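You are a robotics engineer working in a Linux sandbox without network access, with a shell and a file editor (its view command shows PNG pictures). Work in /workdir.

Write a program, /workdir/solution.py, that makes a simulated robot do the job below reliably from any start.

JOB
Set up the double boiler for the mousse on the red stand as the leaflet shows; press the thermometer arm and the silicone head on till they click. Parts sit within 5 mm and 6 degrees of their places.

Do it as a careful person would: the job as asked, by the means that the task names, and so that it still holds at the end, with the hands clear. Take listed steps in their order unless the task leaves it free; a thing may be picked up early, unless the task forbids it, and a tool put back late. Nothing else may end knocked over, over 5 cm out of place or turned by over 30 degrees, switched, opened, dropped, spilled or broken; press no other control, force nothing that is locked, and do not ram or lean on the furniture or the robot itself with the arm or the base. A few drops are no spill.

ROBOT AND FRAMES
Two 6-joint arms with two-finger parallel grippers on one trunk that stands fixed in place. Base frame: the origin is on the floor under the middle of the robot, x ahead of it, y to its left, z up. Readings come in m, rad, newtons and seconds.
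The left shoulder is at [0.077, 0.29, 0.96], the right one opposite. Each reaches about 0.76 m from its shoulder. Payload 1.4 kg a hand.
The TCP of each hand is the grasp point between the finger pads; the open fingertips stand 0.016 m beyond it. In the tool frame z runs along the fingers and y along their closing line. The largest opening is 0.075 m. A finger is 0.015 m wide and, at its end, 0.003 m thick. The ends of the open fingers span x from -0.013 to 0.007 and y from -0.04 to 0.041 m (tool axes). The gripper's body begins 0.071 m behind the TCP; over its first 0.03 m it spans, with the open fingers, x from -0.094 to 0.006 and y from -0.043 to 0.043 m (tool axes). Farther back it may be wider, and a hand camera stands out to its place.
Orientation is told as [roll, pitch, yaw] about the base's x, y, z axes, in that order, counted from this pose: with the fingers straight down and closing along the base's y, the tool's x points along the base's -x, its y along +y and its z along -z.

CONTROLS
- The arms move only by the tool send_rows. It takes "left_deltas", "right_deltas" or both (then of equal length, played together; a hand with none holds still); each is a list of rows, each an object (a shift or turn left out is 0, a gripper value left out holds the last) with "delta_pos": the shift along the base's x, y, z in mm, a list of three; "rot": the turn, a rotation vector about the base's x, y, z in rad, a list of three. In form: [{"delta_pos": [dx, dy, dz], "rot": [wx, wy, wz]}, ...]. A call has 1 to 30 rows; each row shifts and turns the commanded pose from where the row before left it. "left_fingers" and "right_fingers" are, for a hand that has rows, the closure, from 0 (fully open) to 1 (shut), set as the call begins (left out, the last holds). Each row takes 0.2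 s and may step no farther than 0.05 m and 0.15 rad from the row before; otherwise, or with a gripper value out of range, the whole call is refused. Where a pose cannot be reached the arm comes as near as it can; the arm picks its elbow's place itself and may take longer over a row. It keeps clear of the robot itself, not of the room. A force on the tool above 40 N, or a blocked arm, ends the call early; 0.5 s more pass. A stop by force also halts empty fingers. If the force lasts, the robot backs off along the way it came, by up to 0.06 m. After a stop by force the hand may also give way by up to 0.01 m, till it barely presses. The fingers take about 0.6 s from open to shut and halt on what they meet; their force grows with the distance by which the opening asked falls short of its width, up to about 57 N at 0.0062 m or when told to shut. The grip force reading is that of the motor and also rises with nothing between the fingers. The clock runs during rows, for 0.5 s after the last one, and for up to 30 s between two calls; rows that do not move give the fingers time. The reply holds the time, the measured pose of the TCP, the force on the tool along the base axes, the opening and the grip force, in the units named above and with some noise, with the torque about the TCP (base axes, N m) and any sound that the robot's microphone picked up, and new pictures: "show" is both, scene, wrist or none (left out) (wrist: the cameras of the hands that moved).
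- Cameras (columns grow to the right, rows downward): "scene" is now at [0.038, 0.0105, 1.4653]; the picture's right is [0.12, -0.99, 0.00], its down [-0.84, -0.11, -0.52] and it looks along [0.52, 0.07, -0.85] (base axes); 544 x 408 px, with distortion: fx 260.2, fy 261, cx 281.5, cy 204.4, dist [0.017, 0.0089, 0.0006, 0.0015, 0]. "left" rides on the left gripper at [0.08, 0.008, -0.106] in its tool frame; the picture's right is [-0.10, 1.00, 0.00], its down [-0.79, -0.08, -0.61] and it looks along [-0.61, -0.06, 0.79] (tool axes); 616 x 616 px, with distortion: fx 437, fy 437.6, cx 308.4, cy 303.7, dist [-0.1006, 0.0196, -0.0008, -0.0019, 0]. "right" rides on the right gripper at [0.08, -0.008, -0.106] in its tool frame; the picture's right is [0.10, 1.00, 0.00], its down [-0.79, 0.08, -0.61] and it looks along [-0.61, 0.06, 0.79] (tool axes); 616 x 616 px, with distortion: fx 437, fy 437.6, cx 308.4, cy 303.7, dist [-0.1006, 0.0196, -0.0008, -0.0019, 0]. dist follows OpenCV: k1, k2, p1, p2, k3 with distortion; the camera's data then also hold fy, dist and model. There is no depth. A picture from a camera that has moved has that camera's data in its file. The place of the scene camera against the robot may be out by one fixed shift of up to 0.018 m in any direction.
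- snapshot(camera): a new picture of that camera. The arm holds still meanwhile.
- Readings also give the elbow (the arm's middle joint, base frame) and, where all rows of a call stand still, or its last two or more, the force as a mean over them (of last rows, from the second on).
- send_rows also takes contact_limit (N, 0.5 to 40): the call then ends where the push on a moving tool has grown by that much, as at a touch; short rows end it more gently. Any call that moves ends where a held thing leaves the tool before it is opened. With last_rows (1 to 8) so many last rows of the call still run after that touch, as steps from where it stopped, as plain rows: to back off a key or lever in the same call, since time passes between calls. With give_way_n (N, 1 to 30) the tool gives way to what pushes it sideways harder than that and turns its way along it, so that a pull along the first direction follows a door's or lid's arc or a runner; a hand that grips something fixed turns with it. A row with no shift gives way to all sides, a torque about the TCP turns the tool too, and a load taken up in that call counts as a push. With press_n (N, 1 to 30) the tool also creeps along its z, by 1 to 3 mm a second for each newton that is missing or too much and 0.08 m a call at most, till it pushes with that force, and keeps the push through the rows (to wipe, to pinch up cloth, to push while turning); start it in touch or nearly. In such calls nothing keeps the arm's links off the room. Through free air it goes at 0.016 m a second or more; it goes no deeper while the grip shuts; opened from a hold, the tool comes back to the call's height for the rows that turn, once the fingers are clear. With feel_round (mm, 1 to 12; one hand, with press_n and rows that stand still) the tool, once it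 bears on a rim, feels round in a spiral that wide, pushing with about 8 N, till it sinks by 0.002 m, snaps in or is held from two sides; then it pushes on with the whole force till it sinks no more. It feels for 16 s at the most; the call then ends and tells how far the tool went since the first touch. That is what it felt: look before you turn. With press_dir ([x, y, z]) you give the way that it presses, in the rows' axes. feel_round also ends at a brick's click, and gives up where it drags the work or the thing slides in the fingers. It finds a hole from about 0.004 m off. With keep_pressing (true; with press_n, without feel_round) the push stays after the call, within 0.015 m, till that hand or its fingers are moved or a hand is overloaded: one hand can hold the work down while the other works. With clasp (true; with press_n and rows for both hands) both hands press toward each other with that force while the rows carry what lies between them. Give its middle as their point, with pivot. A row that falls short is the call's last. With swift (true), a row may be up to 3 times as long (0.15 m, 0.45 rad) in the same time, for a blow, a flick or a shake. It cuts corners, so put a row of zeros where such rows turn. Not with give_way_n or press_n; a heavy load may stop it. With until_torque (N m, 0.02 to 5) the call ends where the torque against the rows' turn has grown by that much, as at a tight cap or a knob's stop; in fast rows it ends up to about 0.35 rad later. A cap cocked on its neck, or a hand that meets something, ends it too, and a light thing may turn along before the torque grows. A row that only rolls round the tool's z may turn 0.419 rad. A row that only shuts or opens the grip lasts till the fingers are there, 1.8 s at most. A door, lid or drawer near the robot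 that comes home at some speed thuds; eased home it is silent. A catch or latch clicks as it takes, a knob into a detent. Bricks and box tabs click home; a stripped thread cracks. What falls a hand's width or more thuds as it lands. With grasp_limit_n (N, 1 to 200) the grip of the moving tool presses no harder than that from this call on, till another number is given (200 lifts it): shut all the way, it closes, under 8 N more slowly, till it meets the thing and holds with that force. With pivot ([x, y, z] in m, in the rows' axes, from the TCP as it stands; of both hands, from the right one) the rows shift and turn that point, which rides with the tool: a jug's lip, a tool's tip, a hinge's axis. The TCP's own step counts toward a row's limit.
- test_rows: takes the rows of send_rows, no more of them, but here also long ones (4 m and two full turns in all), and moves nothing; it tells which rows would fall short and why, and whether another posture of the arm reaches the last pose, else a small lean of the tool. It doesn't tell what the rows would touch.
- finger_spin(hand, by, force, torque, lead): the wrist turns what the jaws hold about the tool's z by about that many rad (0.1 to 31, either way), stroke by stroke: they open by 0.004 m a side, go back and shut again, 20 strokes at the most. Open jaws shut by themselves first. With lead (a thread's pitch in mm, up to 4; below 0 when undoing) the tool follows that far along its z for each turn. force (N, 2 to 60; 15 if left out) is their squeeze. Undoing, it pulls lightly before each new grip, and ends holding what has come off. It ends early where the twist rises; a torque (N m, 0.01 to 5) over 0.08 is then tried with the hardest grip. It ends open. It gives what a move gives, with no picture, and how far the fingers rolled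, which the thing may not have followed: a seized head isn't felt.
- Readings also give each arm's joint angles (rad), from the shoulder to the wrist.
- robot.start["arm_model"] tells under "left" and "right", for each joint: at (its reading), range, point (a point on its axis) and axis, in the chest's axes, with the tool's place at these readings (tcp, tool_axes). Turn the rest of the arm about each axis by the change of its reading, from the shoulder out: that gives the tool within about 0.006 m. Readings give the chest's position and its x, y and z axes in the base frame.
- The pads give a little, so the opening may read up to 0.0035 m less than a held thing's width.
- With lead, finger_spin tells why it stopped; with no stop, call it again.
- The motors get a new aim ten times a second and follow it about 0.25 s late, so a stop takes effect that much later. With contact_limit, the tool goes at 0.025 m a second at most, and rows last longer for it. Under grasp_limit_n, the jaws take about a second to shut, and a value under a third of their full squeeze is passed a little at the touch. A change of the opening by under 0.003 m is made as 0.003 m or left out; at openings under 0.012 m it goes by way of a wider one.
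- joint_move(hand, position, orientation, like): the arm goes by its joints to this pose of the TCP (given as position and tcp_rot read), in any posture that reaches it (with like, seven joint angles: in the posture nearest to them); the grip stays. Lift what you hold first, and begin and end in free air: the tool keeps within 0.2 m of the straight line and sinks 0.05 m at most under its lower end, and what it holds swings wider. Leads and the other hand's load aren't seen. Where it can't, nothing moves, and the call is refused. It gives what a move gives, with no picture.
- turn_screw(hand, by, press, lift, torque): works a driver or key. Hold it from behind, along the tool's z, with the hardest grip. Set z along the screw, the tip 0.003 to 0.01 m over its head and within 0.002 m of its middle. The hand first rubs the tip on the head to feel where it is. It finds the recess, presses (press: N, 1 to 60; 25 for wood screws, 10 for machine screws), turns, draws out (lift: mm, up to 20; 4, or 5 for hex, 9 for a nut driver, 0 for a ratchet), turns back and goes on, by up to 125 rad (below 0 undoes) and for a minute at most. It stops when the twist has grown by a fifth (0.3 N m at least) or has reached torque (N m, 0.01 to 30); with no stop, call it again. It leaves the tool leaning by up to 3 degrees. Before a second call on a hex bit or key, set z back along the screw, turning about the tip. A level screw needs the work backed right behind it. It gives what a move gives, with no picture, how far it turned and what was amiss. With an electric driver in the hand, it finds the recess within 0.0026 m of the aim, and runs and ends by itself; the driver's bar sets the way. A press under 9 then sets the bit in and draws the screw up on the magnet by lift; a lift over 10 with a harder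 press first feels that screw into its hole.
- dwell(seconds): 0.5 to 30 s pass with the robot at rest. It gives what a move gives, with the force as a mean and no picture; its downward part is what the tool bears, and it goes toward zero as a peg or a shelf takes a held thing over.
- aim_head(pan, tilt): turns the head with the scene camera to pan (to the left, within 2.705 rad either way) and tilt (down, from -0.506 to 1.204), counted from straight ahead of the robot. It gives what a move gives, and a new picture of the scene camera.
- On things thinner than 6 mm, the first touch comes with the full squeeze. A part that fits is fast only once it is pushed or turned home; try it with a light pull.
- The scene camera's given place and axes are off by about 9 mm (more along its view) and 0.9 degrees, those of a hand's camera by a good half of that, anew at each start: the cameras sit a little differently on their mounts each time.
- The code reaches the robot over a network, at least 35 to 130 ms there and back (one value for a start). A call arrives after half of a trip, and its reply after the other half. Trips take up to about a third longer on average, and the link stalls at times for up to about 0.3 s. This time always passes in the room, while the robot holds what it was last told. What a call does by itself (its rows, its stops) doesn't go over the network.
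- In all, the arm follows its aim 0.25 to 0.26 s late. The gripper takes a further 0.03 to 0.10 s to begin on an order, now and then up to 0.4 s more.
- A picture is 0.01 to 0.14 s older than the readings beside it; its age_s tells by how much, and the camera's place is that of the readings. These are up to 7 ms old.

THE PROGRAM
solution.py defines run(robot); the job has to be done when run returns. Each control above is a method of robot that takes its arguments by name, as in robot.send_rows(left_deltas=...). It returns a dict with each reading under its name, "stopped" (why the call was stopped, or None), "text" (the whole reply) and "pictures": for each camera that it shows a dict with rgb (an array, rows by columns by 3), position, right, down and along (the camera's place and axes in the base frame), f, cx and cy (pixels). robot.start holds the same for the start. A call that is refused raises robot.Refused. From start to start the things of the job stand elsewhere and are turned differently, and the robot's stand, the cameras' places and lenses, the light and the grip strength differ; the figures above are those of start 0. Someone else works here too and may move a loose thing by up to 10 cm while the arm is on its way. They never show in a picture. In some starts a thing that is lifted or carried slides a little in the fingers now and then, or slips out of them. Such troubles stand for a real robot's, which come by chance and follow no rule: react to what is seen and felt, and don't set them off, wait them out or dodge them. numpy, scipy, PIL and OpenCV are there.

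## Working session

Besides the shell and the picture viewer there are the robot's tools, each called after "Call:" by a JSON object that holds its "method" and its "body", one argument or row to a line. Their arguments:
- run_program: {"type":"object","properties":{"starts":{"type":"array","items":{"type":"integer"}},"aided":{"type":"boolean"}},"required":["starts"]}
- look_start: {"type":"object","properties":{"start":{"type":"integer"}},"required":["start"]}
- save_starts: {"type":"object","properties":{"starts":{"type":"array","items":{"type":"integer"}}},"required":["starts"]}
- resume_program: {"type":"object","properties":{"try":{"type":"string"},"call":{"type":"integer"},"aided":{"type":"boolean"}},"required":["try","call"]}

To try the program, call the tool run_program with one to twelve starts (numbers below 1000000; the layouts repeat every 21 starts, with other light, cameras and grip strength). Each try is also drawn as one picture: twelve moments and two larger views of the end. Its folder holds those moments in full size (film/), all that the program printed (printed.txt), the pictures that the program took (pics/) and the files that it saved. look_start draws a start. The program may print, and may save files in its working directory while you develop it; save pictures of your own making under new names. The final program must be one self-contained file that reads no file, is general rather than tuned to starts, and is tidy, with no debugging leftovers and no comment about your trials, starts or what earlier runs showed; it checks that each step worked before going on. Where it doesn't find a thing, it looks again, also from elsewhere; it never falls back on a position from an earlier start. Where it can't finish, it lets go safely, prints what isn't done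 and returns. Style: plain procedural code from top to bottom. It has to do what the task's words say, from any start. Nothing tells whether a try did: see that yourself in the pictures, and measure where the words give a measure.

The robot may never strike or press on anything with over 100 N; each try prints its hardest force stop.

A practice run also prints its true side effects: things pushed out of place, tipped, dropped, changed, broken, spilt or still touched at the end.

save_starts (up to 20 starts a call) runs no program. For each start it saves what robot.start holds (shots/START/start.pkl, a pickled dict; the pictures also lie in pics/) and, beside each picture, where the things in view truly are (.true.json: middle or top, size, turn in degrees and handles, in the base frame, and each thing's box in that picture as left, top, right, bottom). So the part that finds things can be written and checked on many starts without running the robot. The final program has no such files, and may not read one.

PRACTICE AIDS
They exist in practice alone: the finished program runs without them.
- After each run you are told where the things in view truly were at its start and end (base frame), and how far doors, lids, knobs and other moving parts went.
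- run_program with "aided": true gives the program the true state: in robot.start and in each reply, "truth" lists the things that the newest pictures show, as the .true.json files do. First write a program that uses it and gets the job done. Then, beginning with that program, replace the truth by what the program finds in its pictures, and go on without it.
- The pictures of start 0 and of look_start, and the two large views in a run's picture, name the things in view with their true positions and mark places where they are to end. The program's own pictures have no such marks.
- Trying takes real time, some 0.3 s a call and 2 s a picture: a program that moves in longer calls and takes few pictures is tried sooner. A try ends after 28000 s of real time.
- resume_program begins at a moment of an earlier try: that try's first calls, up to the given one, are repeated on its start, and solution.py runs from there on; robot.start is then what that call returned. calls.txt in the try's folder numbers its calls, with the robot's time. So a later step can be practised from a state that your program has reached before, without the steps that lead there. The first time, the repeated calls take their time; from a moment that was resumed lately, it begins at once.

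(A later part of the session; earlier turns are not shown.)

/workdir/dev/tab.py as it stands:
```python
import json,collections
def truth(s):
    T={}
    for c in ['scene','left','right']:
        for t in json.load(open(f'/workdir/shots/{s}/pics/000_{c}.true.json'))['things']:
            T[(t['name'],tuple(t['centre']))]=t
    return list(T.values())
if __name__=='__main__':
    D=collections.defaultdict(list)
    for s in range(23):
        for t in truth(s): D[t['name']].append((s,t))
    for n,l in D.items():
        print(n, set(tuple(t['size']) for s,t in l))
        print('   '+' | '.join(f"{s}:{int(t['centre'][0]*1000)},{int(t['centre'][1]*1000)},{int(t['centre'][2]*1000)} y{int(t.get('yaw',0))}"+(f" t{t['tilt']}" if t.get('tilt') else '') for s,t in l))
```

```bash
cd /workdir && cat src/60_motion* src/70_find*
```

```text
# ---------------------------------------------------------------- moving the soft arms

def load_lead(w, hand, q, push, carried):
    """How far the motors' aim must lie off a posture to carry the held thing and to push down by `push` newtons."""
    arm, T = w.arms[hand], forward(hand, q)
    if not arm.held:
        return -push * jacobian(hand, q, apply(T, 0.015 * UP))[2] / STIFFNESS
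    middle, foot = apply(T @ arm.held.pose, [arm.held.kind.middle, np.zeros(3)])
    weight = 9.81 * arm.held.kind.mass * carried
    return (weight * jacobian(hand, q, middle)[2] - push * jacobian(hand, q, foot)[2]) / STIFFNESS


def drive(w, hand, path, push=0.0, carried=1.0, **options):
    """Takes an arm through true joint angles, each joint led by what its friction asks. False if it was stopped."""
    arm = w.arms[hand]
    last, way, slack, aims = true_joints(w, hand), np.zeros(6), arm.slack, [arm.aim]
    free_run = np.maximum(0.003 - w.x[arm.at + BACKLASH], 0.001)
    for q, force in zip(path, np.broadcast_to(push, len(path))):
        way = np.clip(way + (q - last) / 0.0022, -1, 1)
        slack = np.clip(slack + (q - last) / free_run, -1, 1)
        lead = load_lead(w, hand, q, force, carried)
        lead += arm.bias + (np.clip(lead, -arm.friction, arm.friction) if force > 5 else arm.friction * way)
        aim = np.clip(q - joint_error(w, hand, q, slack) + lead, LOWEST - [0, 0, 0.12, 0.045, 0.05, 0.05], HIGHEST + 0.04)
        step = untwist(inverse(forward(hand, aims[-1])) @ forward(hand, aim))
        pieces = int(max(np.linalg.norm(step[:3]) / 0.047, np.linalg.norm(step[3:]) / 0.143)) + 1
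        aims += list(np.linspace(aims[-1], aim, pieces + 1)[1:])
        last = q
    frames = [forward(hand, aim) for aim in aims]
    rows = [{"delta_pos": (1000 * (b - a)[:3, 3]).tolist(), "rot": untwist(b @ inverse(a))[3:].tolist()}
            for a, b in zip(frames, frames[1:])]
    for i in range(0, len(rows), 30):
        reply = take_readings(w, w.robot.send_rows(**{hand + "_deltas": rows[i:i + 30]}, **options))
        if reply["stopped"] or "out of reach" in reply["text"]:
            arm.aim = arm.q
            return False
    arm.aim, arm.way = aims[-1], way
    return True


def drive_freely(w, hand, path, **options):
    """A move through free air; where it ends tells how the joints' friction is hereabouts."""
    arm = w.arms[hand]
    if not drive(w, hand, path + path[-1:], **options):
        return False
    short = np.clip(path[-1] - true_joints(w, hand), -0.03, 0.03)
    arm.bias = np.clip(arm.bias + 0.35 * short, -MOST_BIAS, MOST_BIAS)
    arm.friction = np.clip(arm.friction + 0.2 * short * arm.way, 0.6 * FRICTION, 2 * FRICTION)
    return True


def line(w, hand, T, step=0.008):
    """Joint angles along the straight way to a tool frame."""
    now = tool_pose(w, hand)
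    change = untwist(inverse(now) @ T)
    count = int(max(np.linalg.norm(change[:3]) / step, np.linalg.norm(change[3:]) / (8 * step))) + 1
    return [within_range(w, hand, now @ twist(change * (i + 1) / count)) for i in range(count)]


def miss(w, hand, T, point):
    """How far a point of the tool is from where the frame T would have it."""
    return apply(tool_pose(w, hand), point) - apply(T, point)


def settle(w, hand, T, point, play, height=0.002, tries=8):
    """Nudges the tool toward a frame until a point on it is within `play` of its place sideways."""
    goal = within_range(w, hand, T)
    for i in range(tries):
        off = miss(w, hand, T, point)
        turn = np.linalg.norm(untwist(inverse(forward(hand, goal)) @ tool_pose(w, hand))[3:])
        if max(np.linalg.norm(off[:2]) / play, abs(off[2]) / height, turn / (0.01 + 5 * play)) < 1 + i / tries:
            return True
        if not drive_freely(w, hand, line(w, hand, T)):
            return False
    return np.linalg.norm(miss(w, hand, T, point)) < 3 * play + 0.001


def closure(hand, width):
    return {hand + "_fingers": float(np.clip(1 - width / OPEN, 0, 1))}


def check_hold(w, hand):
    arm = w.arms[hand]
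    if arm.held and arm.width < min(arm.grip.width - 0.002, 0.6 * arm.hold_width):
        thing, arm.held = arm.held, None
        set_pose(w, thing, pose_of(w, thing), 0)
        thing.missed = True
        raise Setback(f"the {thing.name} slipped out of the fingers")


def travel(w, hand, goal, **options):
    """Takes an arm to a posture round all obstacles; the other arm makes room first if it has to."""
    other = OTHER[hand]
    far_off = np.abs(true_joints(w, other) - parked(other)).max() > 0.2
    for _ in range(3):
        try:
            path = route(w, hand, goal)
        except Setback:
            if not far_off or w.arms[other].held:
                raise
            far_off = False
            drive_freely(w, other, route(w, other, parked(other)))
            continue
        arrived = drive_freely(w, hand, path, **options)
        check_hold(w, hand)
        if arrived:
            return
    raise Setback(f"the {hand} arm was stopped on its way")


def park(w, hand):
    if np.abs(true_joints(w, hand) - parked(hand)).max() > 0.2 and not w.arms[hand].held:
        travel(w, hand, parked(hand))


def viewpoints(w, hand, point, distance, slant, liking=None, but=()):
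    """The best posture from which a hand's camera has a free view of a point, and its cost.

    distance and slant (from straight above) are ranges; liking adds a cost by direction and posture.
    """
    count = 2500
    around, slant = w.rng.uniform(-np.pi, np.pi, count), w.rng.uniform(*slant, count)
    turns = Rotation.from_euler("ZYZ", np.c_[around, np.pi - slant, w.rng.uniform(-np.pi, np.pi, count)]).as_matrix()
    rays, cameras = turns[:, :, 2], np.tile(np.eye(4), (count, 1, 1))
    cameras[:, :3, :3] = turns @ rx(-0.3)
    cameras[:, :3, 3] = point - rays * w.rng.uniform(*distance, (count, 1))
    q = joints_for(hand, cameras @ inverse(camera_mount(w, hand)))
    costs = strain(w, hand, q) + 0.4 * np.linalg.norm(q - true_joints(w, hand), axis=1)
    costs += liking(rays, q) if liking else 0
    room, other = surroundings(w, hand), OTHER[hand]
    sight = gather(solids_of(w, [thing for thing in known(w) if not thing.kind.glass and thing.name not in but])
                   + ball_solids(arm_balls(other, true_joints(w, other), tool_balls(other, w.arms[other].width)), 0))
    for k in np.argsort(costs)[:400]:
        if np.isfinite(costs[k]) and clearance(room, hand, q[k], tool_balls(hand, OPEN)) > 0.035:
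            way = np.linspace(point - 0.03 * rays[k], cameras[k, :3, 3], 40)
            if w.clutter or distances(sight, way).min() > 0.004:
                return q[k], costs[k]
    return None, np.inf


def look(w, hands, point, distance, slant, **options):
    """Takes the best placed of the hands to where it sees a point, and gives its picture (None if there is none)."""
    views = {hand: viewpoints(w, hand, point, distance, slant, **options) for hand in hands if not w.arms[hand].held}
    hand = min(views, key=lambda h: views[h][1])
    if views[hand][0] is None:
        return None
    travel(w, hand, views[hand][0], **closure(hand, OPEN))
    return photograph(w, hand)[0]


# ---------------------------------------------------------------- finding the things

def fixtures(w):
    """The known things that stay where they are."""
    return [thing for thing in known(w) if thing.name not in w.steps]


def leeway_of(w, thing):
    """How far a thing may have slid in the fingers, or been nudged where it lies."""
    if thing.hand:
        return doubt(thing.pose, FINGERTIP, np.eye(3), [0.004, 0.0007, 0.004, 0.05, 0.1, 0.04])
    spread = [0.008, 0.008, 0.002, 0.03, 0.03, 0.1] if thing.kind.grips else [0.006, 0.006, 0, 0, 0, 0.03]
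    return doubt(pose_of(w, thing), middle_of(w, thing), np.eye(3), spread) / (1 + 2 * thing.on_stand)


def watch(w, pics, *things):
    """Follows the fixtures and the given things in pictures. Gives how much was seen of the last one."""
    for thing in fixtures(w) + [thing for thing in things if thing.name in w.steps]:
        if thing.name == "leaflet":
            loosen(w, thing, leeway_of(w, thing) / 9)
        least = 0.1 if thing.name == "stand" else 0.2 if thing.name in w.steps else 0.35
        thing.seen = sum(observe(w, pic, thing, leeway_of(w, thing), least=least) for pic in pics)
        if abs(thing.seen) > 0.18 and not thing.hand:
            thing.missed = thing.seen < 0
    return things[-1].seen if things else 0


def sample(image, pixels):
    return cv2.remap(image, pixels.astype("f4").reshape(-1, *pixels.shape[-2:]), None, cv2.INTER_LINEAR).squeeze()


def note_grey(w, pic):
    """Notes how a camera shows the bare table round the stand; colours are told against that."""
    points = apply(w.things["stand"].pose, np.mgrid[-0.2:0.2:0.015, -0.23:0.4:0.015, 0:1].reshape(3, -1).T)
    points = points[distances(gather(solids_of(w, known(w))), points).min(0) > 0.015]
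    points = apply(inverse(camera_pose(w, pic)), points)
    w.greys[pic.camera] += list(sample(pic.image, project(pic, points))[in_sight(pic, points, blockers(w, pic))])


def colours_at(w, pic, pixels):
    return sample(pic.image, pixels) - np.median(w.greys[pic.camera] or pic.image[::8, ::8].reshape(-1, 3), axis=0)


def suits(shape, colours):
    spread = [0.45, 0.07, 0.07] + np.abs(shape.colour) * [0, 0.3, 0.35]
    return 1 / (1 + (((colours - shape.colour) / spread) ** 2).sum(-1) ** 2)


def halo(points, gap):
    """Sixteen points that lie just outside some points of a plane."""
    ways = np.array([rz(a)[:2, 0] for a in np.arange(16) * np.pi / 8])
    return points[(points @ ways.T).argmax(0)] + gap * ways


def unclaimed(w, pic, thing, points):
    """Which points (camera axes) are in sight with no other known thing close behind them."""
    camera = camera_pose(w, pic)
    down = -points @ camera[2, :3]
    return in_sight(pic, points * (np.minimum(camera[2, 3] - TABLE, down + 0.012) / down)[:, None], blockers(w, pic, thing))


def explained(w, pic, but):
    """A mask of the picture that is 1 along the outlines of the other things that have been found."""
    mask = np.zeros(pic.image.shape[:2], "f4")
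    for thing in known(w):
        if thing is not but and max(thing.merits, default=thing.kind.radius > 0.18) > 0.7:
            T = inverse(camera_pose(w, pic)) @ pose_of(w, thing)
            edges = showing(thing.kind, inverse(T)[:3, 3])
            edges = edges[in_sight(pic, apply(T, edges[:, :3]))]
            ends = edges[:, None, :3] + (edges[:, 3:6] * edges[:, 13:])[:, None] * [[-1], [1]]
            cv2.polylines(mask, list(project(pic, apply(T, ends)).round().astype("i4")), False, 1, 4)
    return mask


def stencil(w, pic, shape, T, level):
    """Where a shape's outline, core and surround show on a level plane, and which map is to be read for each point."""
    camera = camera_pose(w, pic)
    eye = camera[:3, 3]
    edges = showing(shape, apply(inverse(T), eye))[::2]
    _, normals, lengths, _ = imaged(pic, edges, inverse(camera) @ T)
    shares = lengths * (normals @ np.linalg.inv(normals.T * lengths @ normals / lengths.sum() + np.eye(2) / 10) * normals).sum(1)
    k = np.searchsorted(np.cumsum(shares) / shares.sum(), (np.arange(60) + 0.5) / 60)
    ways = np.round(np.arctan2(normals[k, 1], normals[k, 0]) / np.pi * WAYS) % WAYS
    rays = apply(T, np.vstack([edges[k, :3], shape.core[:20]])) - eye
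    points = (eye + rays * (level - eye[2]) / rays[:, 2:])[:, :2]
    return np.vstack([points, halo(points, 0.005)]), np.r_[ways, [WAYS] * 20, [WAYS + 1] * 16]


def likely_poses(w, pic, thing, rest, mask):
    """Slides a thing's outline over the whole table at every turn; gives scores and frames of the best spots."""
    shape, cell, tile, rim = thing.kind, 0.002, 60, 300
    level = apply(lying(shape, rest, 0, 0, 0, TABLE + shape.floor), shape.points)[:, 2].mean()
    grid = np.moveaxis(np.mgrid[:360, :660, :1][..., 0], 0, -1) * cell + [0.18, -0.64, level]
    points = apply(inverse(camera_pose(w, pic)), grid)
    free = unclaimed(w, pic, thing, points[1::3, 1::3].reshape(-1, 3)).reshape(120, 220).repeat(3, 0).repeat(3, 1)
    pixels, slack = project(pic, points), 0.8 + 0.0014 * pic.focal[0] / np.linalg.norm(points, axis=2)
    near = np.stack([1 / (1 + (sample(far, pixels) / slack) ** 2) for far in pic.far])
    colour, plain = suits(shape, colours_at(w, pic, pixels)), suits(shape, np.zeros(3))
    near *= 1 - 0.6 * sample(mask, pixels)
    maps = np.concatenate([near - 0.6 * near.mean(0) - 0.12, (1 - 0.8 * plain) * np.array([colour - 0.5, 0.2 - colour])])
    maps = np.pad((maps * free).astype("f4"), [(0, 0), (rim, rim), (rim, rim)])
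    reached = np.hypot(grid[..., 0] - 0.06, np.abs(grid[..., 1]) - 0.3) < 0.77 + (not shape.grips)
    span = shape.yaws / (shape.turns if rest % 180 == 0 else 1)
    scores, yaws = np.zeros((2, *free.shape), "f4")
    for i, j in np.ndindex(grid.shape[0] // tile, grid.shape[1] // tile):
        part = np.s_[i * tile:(i + 1) * tile, j * tile:(j + 1) * tile]
        if ((colour[part] + 0.5 * plain > 0.4) & free[part] & reached[part]).sum() < 20:
            continue
        middle = grid[part].mean((0, 1))[:2]
        for yaw in np.linspace(-span, span, int(2 * span * min(shape.radius, 0.15) / 0.006) + 1, endpoint=False):
            spots, layers = stencil(w, pic, shape, lying(shape, rest, yaw, *middle, TABLE + shape.floor), level)
            cells = np.c_[layers, np.clip(((spots - middle) / cell).round(), -rim, rim) + rim + [i * tile, j * tile]]
            score = sum(maps[k, a:a + tile, b:b + tile] for k, a, b in cells.astype(int).tolist()) / 60
            yaws[part][score > scores[part]] = yaw
            scores[part] = np.maximum(scores[part], score)
    peaks = (scores == cv2.dilate(scores, np.ones((19, 19), np.uint8))) & (scores > 0.15) & reached
    return [(score, lying(shape, rest, yaw, x, y, TABLE + shape.floor))
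            for score, yaw, (x, y, _) in sorted(zip(scores[peaks], yaws[peaks], grid[peaks].tolist()))[-12:]]


def come_to_rest(w, thing, T, eye):
    """Moves a frame along the line of sight until the thing lies on the table or on a board."""
    boards = gather([table_solid()] + solids_of(w, [other for other in known(w) if other.kind.flat and thing.kind.grips]))
    ray = unit(eye - apply(T, thing.kind.middle))
    points = apply(T, np.vstack([thing.kind.points, thing.kind.core]))
    for rise in np.arange(0, 0.023, 0.001) - thing.kind.floor:
        if distances(boards, points + rise * ray / ray[2]).min() > -0.0005:
            return shifted(T, rise * ray / ray[2])
    return T


def merit_of(w, pic, thing, found, mask):
    """How surely a fit shows the thing: by its outline, above all where that matches least, and by its colour."""
    shape = thing.kind
    core = apply(found.T, shape.core)
    free = unclaimed(w, pic, thing, core)
    inside = suits(shape, colours_at(w, pic, project(pic, core))) @ free / max(free.sum(), 0.5 * found.share * len(core))
    around = suits(shape, colours_at(w, pic, halo(project(pic, apply(found.T, shape.points)), 5))).mean()
    plain = suits(shape, np.zeros(3))
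    flaws = 0.6 * max(0.6 - inside - 0.55 * plain * free.mean(), 0) + 0.4 * max(around - 0.15 - plain, 0)
    others = gather([table_solid(-0.01)] + solids_of(w, [other for other in known(w) if other is not thing and sure(other)]))
    flaws += min((distances(others, apply(camera_pose(w, pic), core)).min(0) < -0.002).mean(), 0.2)
    flaws += 0.6 * max(found.hits @ sample(mask, found.pixels) - 0.05, 0)
    return 0.6 * found.match + 0.4 * found.weakest - 0.15 * (1 - found.share) - flaws


def spot(w, pic, thing, least, guesses=()):
    """Searches a picture for a thing; if it is found with more than the least merit, its place is noted.

    In doubt, a thing lies in its usual way, and a utensil points as it was last known to.
    """
    shape, eye, mask = thing.kind, camera_pose(w, pic)[:3, 3], explained(w, pic, thing)
    scored = [(score - 0.03 * i, i, T) for i, rest in enumerate(shape.rests)
              for score, T in likely_poses(w, pic, thing, rest, mask)]
    scored.sort(key=lambda entry: -entry[0])
    poses = [(0, T) for T in guesses] + [(i, come_to_rest(w, thing, T, eye)) for score, i, T in scored[:12]
                                         if score > scored[0][0] - 0.15]
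    poses += [(i, turned(T, rz(np.pi), apply(T, shape.middle))) for i, T in poses[:3] if shape.floor]
    tilt = 0.004 / shape.radius if shape.grips and not shape.vessel else 0.005
    before, best = (thing.pose, thing.on_stand, w.P.copy()), None
    for i, T in poses:
        middle = apply(T, shape.middle)
        spread = (doubt(T, middle, np.eye(3), [0.003, 0.003, 0.0007, tilt, tilt, 0.005 / shape.radius])
                  + doubt(T, middle, turn_onto(UP, unit(eye - middle)), [0, 0, 0.004 * (tilt > 0.01), 0, 0, 0]))
        set_pose(w, thing, T, spread)
        found = sighting(w, pic, thing, least=0.42 if shape.radius > 0.06 else 0.65)
        if found and found.surprise < 25:
            merit = merit_of(w, pic, thing, found, mask) - 0.03 * (i > 0) - 0.07 * (shape.floor * T[:3, 2] @ thing.heading < 0)
            if merit > least:
                least, best = merit, (T, spread, found)
    thing.pose, thing.on_stand, w.P = before
    if best:
        T, spread, found = best
        anywhere = doubt(T, apply(T, shape.middle), np.eye(3), [0.1, 0.1, 0, 0, 0, 0.15])
        set_pose(w, thing, T, spread + anywhere)
        narrow, wide = [found.information + np.linalg.inv(found.covariance + more) for more in (0, anywhere)]
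        correct(w, found.A, found.covariance + anywhere, np.linalg.solve(wide, narrow @ found.change), found.information)
        thing.merits = [] if pic.camera == "scene" else [least]
    return bool(best)


def sure(thing):
    return sum(sorted(thing.merits)[-2:]) > 1.5 or sum(sorted(thing.merits)[-3:]) > 1.95


def take_stock(w, pic, wanted):
    """Checks what is known against a picture, and searches it for the wanted things that aren't sure yet."""
    for thing in known(w):
        large = thing.kind.radius > 0.15
        if thing.name == "leaflet":
            loosen(w, thing, leeway_of(w, thing) / 9)
        observe(w, pic, thing, None if sure(thing) else leeway_of(w, thing), least=0.15 if large else 0.5)
        found = thing in wanted and sighting(w, pic, thing, tries=0, least=0.42 if thing.kind.radius > 0.06 else 0.65)
        if found:
            thing.merits.append(merit_of(w, pic, thing, found, explained(w, pic, thing)))
            if not sure(thing) and np.mean(thing.merits) < 0.5:
                thing.pose, thing.merits = None, []
    for thing in wanted:
        if not sure(thing) and max(thing.merits, default=0) < 0.87:
            guesses = [goal_of(w, thing)] if thing.handled else []
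            if thing.name == "thermometer" and w.things["rest"].pose is not None:
                guesses.append(w.things["rest"].pose @ frame(HOLDER))
            spot(w, pic, thing, max(np.mean(thing.merits or [0]) + 0.04, 0.58), guesses)


def look_down(w, point, distance, but=None):
    """A hand's picture of a point from about straight above, or at least from well aside the direction `but`."""
    def liking(rays, q):
        return 6 * rays[:, 2] + 0.5 * q[:, 5] ** 2 + (0 if but is None else 25 * np.maximum(rays @ but - 0.8, 0))

    return look(w, SIDE, point, distance, (0, 0.9), liking=liking)


def confirm(w, wanted):
    """Looks closely at each thing that isn't sure yet; what isn't there is forgotten again."""
    for thing in wanted:
        ray = None
        for _ in range(3):
            if thing.pose is not None and not sure(thing):
                point = middle_of(w, thing)
                pic = look_down(w, point, np.array([0.27, 0.33]) + thing.kind.radius, ray)
                if pic:
                    ray = unit(point - camera_pose(w, pic)[:3, 3])
                    take_stock(w, pic, wanted)
        if not sure(thing):
            thing.pose, thing.merits = None, []


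def overview(w, wanted):
    """Takes the arms out of the scene camera's way, and searches its picture for things."""
    for hand in SIDE:
        park(w, hand)
    pic = photograph(w, "scene")[0]
    for thing in wanted:
        if thing.pose is None and spot(w, pic, thing, 0.5) and thing.name == "stand":
            note_grey(w, pic)


def sweep(w, wanted, thorough=False):
    """Goes over the table with the hands' cameras until the wanted things are found."""
    for side in (1, -1):
        for x, y in [(-0.15, 0.11), (-0.15, 0.34), (0.12, 0.34), (0.1, 0.13)]:
            if thorough or any(thing.pose is None for thing in wanted):
                point = apply(w.centre, [x, side * y, 0]) + w.rng.normal(0, [0.015, 0.015, 0])
                pic = look_down(w, point, (0.36, 0.42))
                if pic:
                    take_stock(w, pic, wanted)


def find(w, wanted):
    """Searches for things, first in the scene camera's picture, then all over the table."""
    for search in (overview, sweep, sweep, None):
        confirm(w, wanted)
        if search and any(thing.pose is None for thing in wanted):
            search(w, wanted)


def look_round(w, thing, *beside):
    """Looks at a thing from one side after another until it is plain whether it is there; True if it is."""
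    point, rays, seen = middle_of(w, thing), [], 0

    def liking(new, q):
        return 2 * new[:, 2] + sum(15 * np.maximum(new @ ray - 0.7, 0) for ray in rays)

    for _ in range(3):
        distance = np.array([0.19, 0.27]) + 1.2 * thing.kind.radius
        pic = abs(seen) < 0.7 and look(w, SIDE, point, distance, (0.2, 1), liking=liking, but=[thing.name])
        if pic:
            rays.append(unit(point - camera_pose(w, pic)[:3, 3]))
            seen += watch(w, [pic], *beside, thing)
    return seen > 0


def find_again(w, thing):
    """Makes sure of a thing that was missed. While it is sought, the hands keep above the height of its top."""
    if not look_round(w, thing):
        lost = [other for other in known(w) if other is thing or (other.on_stand and thing.name == "stand")]
        top = max(apply(pose_of(w, other), other.kind.points)[:, 2].max() for other in lost) - TABLE
        point, before = np.r_[middle_of(w, thing)[:2], TABLE + 0.02], (thing.pose, thing.on_stand)
        w.clutter, thing.heading = 0.11 if thing.kind.grips else max(top, 0.11), pose_of(w, thing)[:3, 2]
        thing.pose, thing.merits = None, []
        try:
            pic = look_down(w, point, np.array([0.3, 0.37]) + thing.kind.radius)
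            if pic:
                take_stock(w, pic, [thing])
            find(w, [thing])
        finally:
            w.clutter, found = 0, thing.pose is not None
            if not found:
                thing.pose, thing.on_stand = before
        if not found and (thing.kind.grips or thing.name == "stand"):
            thing.missed = True
            raise Setback(f"the {thing.name} is not to be seen")
    thing.missed = False


def check_fixtures(w):
    for thing in fixtures(w):
        if thing.missed:
            find_again(w, thing)


def calibrate(w, hand):
    """Learns an arm's errors by looking at the stand from four postures that differ as much as they can."""
    stand, postures = w.things["stand"], []

    def liking(rays, q):
        return -1.5 * np.min([np.linalg.norm(q - other, axis=1) for other in postures], axis=0, initial=2)

    for _ in range(6):
        pic = look(w, [hand], apply(stand.pose, 0.03 * UP), (0.3, 0.42), (0.2, 1 if postures else 0.6), liking=liking)
        if pic and not postures:
            observe_fingers(w, pic)
        found = pic and sighting(w, pic, stand, tries=6)
        if found and found.match > 0.66 and found.surprise < 35:
            correct(w, found.A, found.covariance, found.change, found.information)
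            note_grey(w, pic)
            postures.append(w.arms[hand].q)
        if len(postures) == 4:
            park(w, hand)
            return True
    return False


def survey(w):
    """Finds the stand and the leaflet, calibrates both arms on the stand and finds all other things."""
    for hand in SIDE:
        observe_fingers(w, study(w.robot.start["pictures"][hand], hand))
    stand, leaflet, *others = w.things.values()
    x, P = w.x, w.P
    for pan, tilt in [(0, 0.85), (0.3, 0.95), (-0.3, 0.95), (0, 1)]:
        w.x, w.P, stand.pose, leaflet.pose = x.copy(), P.copy(), None, None
        overview(w, [stand, leaflet])
        if stand.pose is not None and leaflet.pose is not None and all(calibrate(w, hand) for hand in SIDE):
            break
        w.robot.aim_head(pan=pan, tilt=tilt)
    else:
        raise Setback("the stand or the leaflet is not to be seen")
    w.centre = stand.pose
    sweep(w, others, thorough=True)
    find(w, others)
    points = np.vstack([apply(pose_of(w, thing), thing.kind.points) for thing in known(w)])
    w.left_limit = max(w.left_limit, points[:, 1].max() + 0.02)
    w.clutter, w.table = 0, ConvexHull(points[:, :2]).equations
    lacking = [name for name in w.steps if w.things[name].pose is None]
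    if lacking:
        raise Setback("not to be seen: " + ", ".join(lacking))
```

```bash
cd /workdir && cat src/80_skills* src/90_run*; cat dev/log.py dev/fb.py dev/tr.sh dev/mk.sh dev/s.py
```

```text
# ---------------------------------------------------------------- picking and placing

def opening(w, hand, thing, T, grip):
    """The opening that shares the free room fairly between the thing and its neighbours."""
    room, q = surroundings(w, hand, [thing.name], sink=0.015), within_range(w, hand, T)
    widths = np.minimum(grip.width + np.array([0.006, 0.009, 0.012, 0.016, 0.02, 0.026]), OPEN)
    return float(max(widths, key=lambda b: min((b - grip.width) / 2, 1.5 * clearance(room, hand, q, tool_balls(hand, b)))))


def way_out(w, hand, T, width):
    """The direction in which the open hand comes clear best from a grip."""
    room, balls = surroundings(w, hand, sink=0.008), tool_balls(hand, width)

    def crowding(way):
        postures = [within_range(w, hand, shifted(T, d * way)) for d in (0.01, 0.02, HOVER, 0.05)]
        return sum(np.exp(-clearance(room, hand, q, balls) / 0.006) for q in postures)

    return min([UP, unit(UP - T[:3, 2]), -T[:3, 2]], key=crowding)


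def work_fingers(w, hand, width, force):
    rows = [{"delta_pos": [0, 0, 0]}] * 6
    take_readings(w, w.robot.send_rows(**{hand + "_deltas": rows}, **closure(hand, width), grasp_limit_n=force))


def release(w, hand, thing, grip):
    """Takes all push off the arm, opens the fingers and draws the hand clear."""
    arm = w.arms[hand]
    drive(w, hand, [true_joints(w, hand)] * 2, carried=0)
    if arm.held:
        pose, arm.held = pose_of(w, thing), None
        set_pose(w, thing, pose, doubt(pose, pose[:3, 3], np.eye(3), [0.002] * 3 + [0.03] * 3))
    T = tool_pose(w, hand)
    width = opening(w, hand, thing, T, grip)
    work_fingers(w, hand, width, 200)
    drive_freely(w, hand, line(w, hand, shifted(T, 0.05 * way_out(w, hand, T, width)), 0.005))


def pick(w, thing, move):
    """Goes over a thing, looks at it twice on the way down, and grips it."""
    hand, grip = move.hand, move.grip
    arm = w.arms[hand]
    park(w, OTHER[hand])
    planned = T = pose_of(w, thing) @ move.turn @ grip.tool
    width = opening(w, hand, thing, T, grip)
    way = way_out(w, hand, T, width)
    for height, fingers in [(0.09, OPEN), (HOVER, max(width, 0.04))]:
        travel(w, hand, over(w, hand, T, way, height, tool_balls(hand, fingers)), **closure(hand, fingers))
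        watch(w, photograph(w, hand), thing)
        if thing.missed:
            raise Setback(f"the {thing.name} is not where it was")
        T = pose_of(w, thing) @ move.turn @ grip.tool
        if np.linalg.norm(untwist(inverse(planned) @ T) * [1, 1, 1, 0.06, 0.06, 0.06]) > 0.015:
            raise Setback(f"the {thing.name} lies differently")
    settle(w, hand, shifted(T, HOVER * way), FINGERTIP, 0.0015)
    drive_freely(w, hand, line(w, hand, shifted(T, 0.003 * way), 0.005), **closure(hand, width))
    settle(w, hand, T, FINGERTIP, 0.001, 0.0008, tries=4)
    if np.linalg.norm(miss(w, hand, T, FINGERTIP)) < 0.006:
        work_fingers(w, hand, 0, thing.kind.squeeze)
    if not max(grip.width - 0.007, 0.0003) < arm.width < grip.width + 0.005:
        release(w, hand, thing, grip)
        thing.missed = True
        raise Setback(f"the fingers did not get hold of the {thing.name}")
    off = untwist(inverse(tool_pose(w, hand)) @ T) * [1, 0, 1, 0, 1, 0]
    pose = twist(off) @ inverse(grip.tool)
    set_pose(w, thing, pose, doubt(pose, FINGERTIP, np.eye(3), [0.0015, 0.0007, 0.0015, 0.03, 0.03, 0.03]), hand)
    thing.handled = True
    arm.held, arm.grip, arm.hold_width, arm.origin = thing, grip, arm.width, T @ inverse(grip.tool)


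def lift(w, thing):
    """Raises a thing straight up, out of whatever it stands in; looks how it sits in the fingers, and ahead."""
    hand, pose = thing.hand, pose_of(w, thing)
    stands_in = np.linalg.norm(place_error(w, thing)[:2]) < 0.02 or (thing.name == "thermometer" and pose[2, 2] > 0.9)
    rise = 0.015 + max(thing.kind.lead * stands_in, 0.02)
    drive_freely(w, hand, line(w, hand, shifted(tool_pose(w, hand), rise * UP), 0.006))
    check_hold(w, hand)
    watch(w, photograph(w, hand), thing)
    watch(w, photograph(w, "scene"))
    check_fixtures(w)


def second_view(w, hand, point, directions, but):
    """Takes a hand to where it sees a point from the side, if it can from another side than it did before."""
    def liking(rays, q):
        return sum(2.5 * (unit(rays[:, :2]) @ unit(d[:2])) ** 2 for d in directions[-2:]) - 1.5 * rays[:, 2]

    for distance, slant in [((0.19, 0.26), (0.6, 1.25)), ((0.22, 0.4), (0.3, 1.4))]:
        q = viewpoints(w, hand, point, distance, slant, liking, but)[0]
        if q is not None:
            travel(w, hand, q, **closure(hand, OPEN))
            directions.append(point - (tool_pose(w, hand) @ camera_mount(w, hand))[:3, 3])
            return


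def line_up(w, thing, turn, directions):
    """Brings a held thing just over its place, as seen from its own hand and from two sides by the other one.

    False if the stand is not where it was.
    """
    hand, kind = thing.hand, thing.kind
    stand, base, seen, misses = w.things["stand"], w.things[w.steps[thing.name][0]], 0, 0
    for i in range(6):
        if i < 2 or not seen:
            point = apply(goal_of(w, thing), (kind.lead + 0.012) * UP)
            second_view(w, OTHER[hand], point, directions, [thing.name, "pot"])
        seen += watch(w, photograph(w, "left", "right"), base, thing) > 0 and max(stand.seen, base.seen) > 0
        check_hold(w, hand)
        if stand.missed:
            seen, misses = 0, misses + 1
            if misses == 2:
                return False
            continue
        T = raised(goal_of(w, thing) @ turn, kind.lead + (0.006 if seen else 0.02)) @ inverse(thing.pose)
        off = miss(w, hand, T, thing.pose[:3, 3])
        if i and seen and np.linalg.norm(off[:2]) < kind.play * (1 + i / 4) and off[2] < 0.005:
            break
        settle(w, hand, T, thing.pose[:3, 3], kind.play)
    if not seen:
        raise Setback(f"the {thing.name} is not seen over its place")
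    return True


def sink(w, thing, place, height, push):
    """Lowers a held thing to a height over a place, leaning on it if it stays above; gives the height reached."""
    hand = thing.hand
    path = line(w, hand, raised(place, height) @ inverse(thing.pose), 0.004)
    drive(w, hand, path)
    if height == 0 or (pose_of(w, thing) - place)[2, 3] > height + 0.003:
        drive(w, hand, path[-1:] * 3, push=np.linspace(push / 3, push, 3), carried=0.5)
    check_hold(w, hand)
    return (pose_of(w, thing) - place)[2, 3]


def press_home(w, hand, T):
    """Presses down and eases off again, a little harder each time, until a click is heard."""
    for force in (17, 21, 25, 29):
        if "snap" not in w.heard:
            stroke = force * np.array([0.3, 0.6, 0.8, 1, 1, 1, 1, 1, 0.7, 0.4, 0.1, 0])
            drive(w, hand, [within_range(w, hand, T)] * len(stroke), push=stroke, carried=0)
    return "snap" in w.heard


def lay_down(w, thing, place):
    hand = thing.hand
    arm = w.arms[hand]
    travel(w, hand, over(w, hand, place @ inverse(thing.pose), UP, 0.025, moving_balls(w, hand)))
    watch(w, photograph(w, hand), thing)
    settle(w, hand, raised(place, 0.012) @ inverse(thing.pose), FINGERTIP, 0.002)
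    sink(w, thing, place, 0, 1.5)
    release(w, hand, thing, arm.grip)


def carry(w, thing, move):
    """Takes a held thing over its place; gives the turn about its z in which it goes in best."""
    hand = thing.hand
    way = ways_to_put(w, thing, choices=[move.choice]).get(move.choice)
    if not way:
        raise Setback(f"the place of the {thing.name} is out of reach in this grip")
    T = way.pose @ inverse(thing.pose)
    travel(w, hand, over(w, hand, T, UP, thing.kind.lead + 0.025, moving_balls(w, hand)))
    w.arms[hand].bound = [within_range(w, hand, T)]
    return inverse(goal_of(w, thing)) @ way.pose


def enter(w, thing, move):
    """Carries a held thing to its place and starts it into it; gives its frame when it is home."""
    hand, lead, directions, turn = thing.hand, thing.kind.lead, [], None
    lift(w, thing)
    aside = true_joints(w, hand)
    for _ in range(4):
        if turn is None:
            turn = carry(w, thing, move)
        if line_up(w, thing, turn, directions):
            if sink(w, thing, goal_of(w, thing) @ turn, max(lead - 0.011, 0), 3) < max(lead - 0.005, 0.004):
                return goal_of(w, thing) @ turn
            drive(w, hand, line(w, hand, shifted(tool_pose(w, hand), 0.012 * UP), 0.004))
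        else:
            turn, w.arms[hand].bound = None, []
            travel(w, hand, aside)
            check_fixtures(w)
    raise Setback(f"the {thing.name} does not go in")


def put_in(w, thing, move):
    """Puts a held thing in its place, presses it home if it has to click, lets go and looks at it."""
    hand, kind = thing.hand, thing.kind
    arm, w.heard = w.arms[hand], ""
    place = move.stop if kind.clicks and is_near(w, thing, 0.004, 0.7 * kind.lead, 0.15) else enter(w, thing, move)
    if kind.lead > 0.01:
        sink(w, thing, place, 0, kind.press)
    if kind.clicks:
        thing.clicked = press_home(w, hand, place @ inverse(thing.pose))
    release(w, hand, thing, arm.grip)
    arm.bound = []
    thing.puts += 1
    beside = [other for other in known(w) if other.on_stand and other is not thing
              and (other.kind is kind or other.name == w.steps[thing.name][0])]
    thing.missed = watch(w, photograph(w, "left", "right"), *beside, thing) < 0.4 or not sits(w, thing)


# ---------------------------------------------------------------- the job

def is_done(w, thing):
    return thing.on_stand and not thing.missed and sits(w, thing)


def free_hands(w):
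    """After a setback: lays a held thing back where it came from, and takes the hands up out of the way."""
    for hand, arm in w.arms.items():
        arm.bound = []
        for _ in range(2):
            try:
                if arm.held:
                    lift(w, arm.held)
                    lay_down(w, arm.held, arm.origin)
                T = tool_pose(w, hand)
                if T[2, 3] < TABLE + 0.15:
                    travel(w, hand, over(w, hand, T, UP, TABLE + 0.19 - T[2, 3], moving_balls(w, hand)))
            except Setback as setback:
                print(setback)


def bring(w, thing, early=False):
    """Works on a part until it is seen to sit in its place or, if early, until it lies within easy reach."""
    for _ in range(9):
        try:
            check_fixtures(w)
            if thing.missed:
                find_again(w, thing)
            if is_done(w, thing):
                return
            move = choose_move(w, thing, early)
            pick(w, thing, move)
            if move.final:
                put_in(w, thing, move)
            else:
                lift(w, thing)
                lay_down(w, thing, move.stop)
                if early:
                    return
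        except Setback as setback:
            print(setback)
            free_hands(w)
            thing.missed = True
            if thing.hand:
                break
    raise Setback(f"the {thing.name} could not be put in its place")


def assemble(w):
    """Goes through the leaflet's steps. Parts that earlier ones would shut in are fetched forward first."""
    parts = [w.things[name] for name in w.steps]
    order_chunks(w)
    for thing in parts:
        if least_cost(ways_to_pick(w, thing, True)) > max(least_cost(ways_to_pick(w, thing)) + 3, 7):
            bring(w, thing, early=True)
    for i, thing in enumerate(parts):
        for part in parts[i::-1]:
            if part.kind is thing.kind:
                bring(w, part)


def run(robot):
    w = new_world(robot)
    try:
        survey(w)
        assemble(w)
    except Setback as setback:
        print(setback)
    for hand in SIDE:
        try:
            park(w, hand)
        except Setback as setback:
            print(setback)
    left = [name for name in w.steps if not is_done(w, w.things[name])]
    print("Not done: " + ", ".join(left) if left else "The double boiler is set up.")

# ==== development logging
import pickle as _pk, time as _tm, traceback as _tb
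np.set_printoptions(precision=1, suppress=True, linewidth=220)
LOG = []; EV = []; _W = []; NPIC = [0]
def say(*a): print(f"[{len(LOG)-1} t{LOG[-1]['t']:.0f} p{NPIC[0]-1}]", *a, file=_OUT, flush=True)
def _snap():
    if not _W: return None
    w = _W[0]
    return dict(x=w.x.copy(), P=w.P.copy(), things={t.name: (t.pose, t.hand, list(t.merits), {k: getattr(t, k) for k in ('on_stand', 'missed', 'handled', 'clicked', 'puts', 'heading')}) for t in w.things.values()}, arms={h: dict(q=a.q, slack=a.slack, width=a.width) for h, a in w.arms.items()},
                misc={k: getattr(w, k, None) for k in ('clutter', 'centre', 'steps', 'left_limit', 'table')}, greys={c: [np.median(g, 0)] if g else [] for c, g in w.greys.items()})
class _Robot:
    def __init__(s, r): s.r = r; s.start = r.start; s.Refused = r.Refused; LOG.append({k: v for k, v in r.start.items() if k != 'pictures'})
    def __getattr__(s, n):
        def f(**k):
            r = getattr(s.r, n)(**k); e = dict(r); e['call'] = (n, k); e['pictures'] = {}
            for c, p in r['pictures'].items():
                e['pictures'][c] = {**p, 'rgb': cv2.imencode('.png', p['rgb'])[1]}; NPIC[0] += 1
            LOG.append(e)
            odd = [l for l in r['text'].split('\n') if l.split(':')[0] not in r or 'heard' in l]
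            if r['stopped'] or odd: say('REPLY', r['stopped'], odd)
            return r
        return f
def _wrap(name, after=None, before=None):
    if name not in globals(): return
    g = globals()[name]
    def f(*a, **k):
        b = before(*a, **k) if before else None
        r = g(*a, **k)
        if after: after(r, b, *a, **k)
        return r
    globals()[name] = f
_wrap('new_world', lambda r, b, *a: _W.append(r))
_wrap('photograph', lambda r, b, *a: (LOG[-1].update(state=_snap()), [setattr(p, 'n', NPIC[0] - len(LOG[-1]['pictures']) + list(LOG[-1]['pictures']).index(p.camera)) for p in r]))
_wrap('sighting', lambda r, b, w, pic, t, leeway=0, **k: r and (EV.append((getattr(pic, 'n', -1), t.name, r.T, r.match)), say(f"   see {pic.camera[0]}{getattr(pic, 'n', -1)} {t.name} m{r.match:.2f} w{r.weakest:.2f} s{r.surprise:.0f} sh{r.share:.2f}", 'wide' * (np.ndim(leeway) > 0), pose_of(w, t)[:3, :3] @ r.change[:3] * 1000, np.degrees(r.change[3:]))))
_wrap('observe_fingers', lambda r, b, w, pic: say('fingers', pic.camera, r, w.x[w.arms[pic.camera].at + MOUNT] * 1000))
_wrap('settle', lambda r, b, w, h, T, p, play, *a, **k: say(f'   settle {r} n{len(LOG)-b}', miss(w, h, T, p) * 1000, 'bias', w.arms[h].bias * 1000), lambda *a, **k: len(LOG))
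_wrap('choose_move', lambda r, b, w, t, *a, **k: say('MOVE', t.name, r.hand, f'final {r.final} cost {r.cost:.1f} grip', r.grip.centre * 1000, 'from', pose_of(w, t)[:3, 3] * 1000, 'to', r.stop[:3, 3] * 1000, 'q', np.degrees(joints_for(r.hand, pose_of(w, t) @ r.turn @ r.grip.tool)).round(), np.degrees(joints_for(r.hand, r.stop @ r.grip.tool)).round()))
_wrap('sink', lambda r, b, w, t, place, h, push, **k: say(f'   sink to {h*1000:.0f} push {push}:', untwist(inverse(place) @ pose_of(w, t)) * [1000, 1000, 1000, 57.3, 57.3, 57.3], 'F', LOG[-1][t.hand + '_contact_force']))
_wrap('work_fingers', lambda r, b, w, h, width, *a: say(f'   fingers {h} {width*1000:.0f} -> {w.arms[h].width*1000:.1f}', LOG[-1][h + '_grasp_force']))
_wrap('press_home', lambda r, b, w, h, *a, **k: say('   press', r, [(round(e[h + '_position'][2] * 1000, 1), round(e[h + '_contact_force'][2])) for e in LOG[b - 1:]]), lambda *a, **k: len(LOG))
_wrap('drive', lambda r, b, w, h, path, push=0, *a, **k: LOG[-1].update(drive=dict(h=h, q0=b[0], bias=b[1], fr=b[2], goal=path[-1], q=true_joints(w, h), push=np.max(push), n=len(path), ok=r, way=getattr(w.arms[h], 'way', 0), held=w.arms[h].held and w.arms[h].held.name)), lambda w, h, *a, **k: (true_joints(w, h), w.arms[h].bias, w.arms[h].friction))
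_wrap('spot', lambda r, b, w, pic, t, *a, **k: r and say('FOUND', t.name, pic.camera, getattr(pic, 'n', -1), middle_of(w, t) * 1000, [round(float(m), 2) for m in t.merits], 'tilt', round(np.degrees(np.arccos(t.pose[2, 2] * .99999)))))
_wrap('put_in', lambda r, b, w, t, *a: say('PLACED', t.name, place_error(w, t) * [1e3, 1e3, 1e3, 57.3, 57.3, 57.3], 'click' * t.clicked, 'MISSED' * t.missed))
_wrap('find_again', lambda r, b, w, t: say('AGAIN done', t.name, (middle_of(w, t) - b) * 1000, place_error(w, t) * [1e3, 1e3, 1e3, 57.3, 57.3, 57.3] if t.on_stand else ''), lambda w, t: (say('AGAIN', t.name), middle_of(w, t))[1])
_wrap('survey', lambda r, b, w: (LOG[-1].update(surveyed=_snap()), say('SURVEYED', [(t.name[-5:], [int(100 * m) for m in t.merits]) for t in known(w) if t.merits])))
_init = Setback.__init__
Setback.__init__ = lambda s, *a: (_init(s, *a), say('SETBACK', *a))[0]
_run = run
def run(robot):
    global _OUT
    _OUT = open('trace.txt', 'w'); t0 = _tm.process_time()
    try: _run(_Robot(robot))
    finally:
        say('END cpu', round(_tm.process_time() - t0))
        _pk.dump(dict(log=LOG, ev=EV, end=_snap()), open('dev.pkl', 'wb'))

# ==== development: compare the survey with the truth, and mend it so that the try can go on
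_NAME={'pot stand':'stand','small steel pot':'pot','small glass bowl':'bowl','yolk cup':'cup','chocolate chunk':'chunk','thermometer arm':'thermometer arm','dial thermometer':'thermometer','spatula handle':'spatula handle','silicone head':'silicone head','beech spatula':'beech spatula','utensil rest':'rest','chocolate platter':'platter','double boiler leaflet':'leaflet'}
def _truepose(k,t):
    y=np.radians(t['yaw']);R=rz(y+np.pi/2);mid=np.array([0,0,t['size'][2]/2])
    if k in('spatula handle','silicone head','beech spatula'): R=R@ry(np.radians(t['tilt']))
    if k=='thermometer arm': mid[1]=.0385
    if k=='thermometer': R=rz(y)@ry(np.radians(t['tilt']))
    return frame(t['centre']-R@mid,R)
_find=find
def find(w,wanted):
    _find(w,wanted)
    if len(wanted)==1: return
    out={}
    for e in LOG:
        cur={}
        for t in e.get('truth') or []:
            if t['name'] in _NAME: cur.setdefault(_NAME[t['name']],[]).append(t)
        for k,v in cur.items():
            if len(v)>=len(out.get(k,[])): out[k]=v
    if not out: return
    G=w.things['stand'].pose@inverse(_truepose('stand',out['stand'][0]))
    for t in w.things.values():
        k=t.name.rstrip(' 123')
        if k not in out: continue
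        P=[G@_truepose(k,u) for u in out[k]];d=lambda u,T:np.linalg.norm(middle_of(w,u)-apply(T,t.kind.middle)) if u.pose is not None else 9
        if min(d(t,T) for T in P)>(.03 if k=='leaflet' else .012):
            say('WRONG',t.name,round(1000*min(d(t,T) for T in P)),t.merits);print('WRONG',t.name)
            T=max(P,key=lambda T:min(d(u,T) for u in w.things.values() if u.kind is t.kind));t.pose=None;t.merits=[]
            for _ in range(3):
                if t.pose is None:
                    pic=look_down(w,apply(T,t.kind.middle),np.array([0.27,0.33])+t.kind.radius)
                    if pic: take_stock(w,pic,[t]);confirm(w,[t])
            if t.pose is None: set_pose(w,t,T,np.eye(6)*1e-5);t.merits=[.9,.9];say('SEEDED',t.name)
#!/bin/bash
# tr.sh RUN_START [from-call] [to-call] [all] : trace, without sightings unless "all"
f=$(printf "/workdir/runs/%03d_start%s/trace.txt" ${1%_*} ${1#*_})
awk -v a=${2:-0} -v b=${3:-99999} '{n=substr($1,2)+0; if(n>=a&&n<=b)print}' $f | if [ "$4" = all ]; then cat; elif [ -n "$4" ]; then grep -E "$4"; else grep -v "see \|settle"; fi | sed 's/  */ /g;s/\[ /[/g;s/\. /  /g;s/ t[0-9]* / /;s/  */ /g;s/thermometer/th/;s/spatula/sp/' | cut -c1-${W:-170}
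#!/bin/bash
# mk.sh final | mk.sh [extra dev files]
cd /workdir
if [ "$1" = final ]; then cat src/*.py > solution.py; else cat src/*.py "$@" dev/log.py > solution.py; fi
python3 -c "exec(open('solution.py').read())" && wc -l solution.py
import glob,sys,pickle,time
sys.path.insert(0,'/workdir/dev')
for _f in sorted(glob.glob('/workdir/src/*.py')): exec(compile(open(_f).read(),_f,'exec'))
from tab import truth
from mont import pics,grid
np.set_printoptions(precision=2,suppress=True,linewidth=200)
NAME={'pot stand':'stand','small steel pot':'pot','small glass bowl':'bowl','yolk cup':'cup','chocolate chunk':'chunk','thermometer arm':'thermometer arm','dial thermometer':'thermometer','spatula handle':'spatula handle','silicone head':'silicone head','beech spatula':'beech spatula','utensil rest':'rest','chocolate platter':'platter','double boiler leaflet':'leaflet'}
def truepose(k,t):
    y=np.radians(t['yaw']);R=rz(y+np.pi/2);mid=np.array([0,0,t['size'][2]/2])
    if k in('spatula handle','silicone head','beech spatula'): R=R@ry(np.radians(t['tilt']))
    if k=='thermometer arm': mid[1]=.0385
    if k=='thermometer': R=rz(y)@ry(np.radians(t['tilt']))
    return frame(t['centre']-R@mid,R)
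def true_world(s):
    w=new_world(SimpleNamespace(start=pickle.load(open(f'/workdir/shots/{s}/start.pkl','rb'))));n=0
    for t in truth(s):
        k=NAME.get(t['name'])
        if k=='chunk': n+=1;k=f'chunk {n}'
        if k: w.things[k].pose=truepose(k,t)
    if w.things['leaflet'].pose is None: w.things['leaflet'].pose=shifted(w.things['stand'].pose,[.245,0,0])
    w.clutter=0;P=np.vstack([apply(t.pose,t.kind.points) for t in known(w)]);w.left_limit=max(.42,P[:,1].max()+.02);w.table=ConvexHull(P[:,:2]).equations
    for h in SIDE: w.arms[h].q=parked(h)
    return w
```

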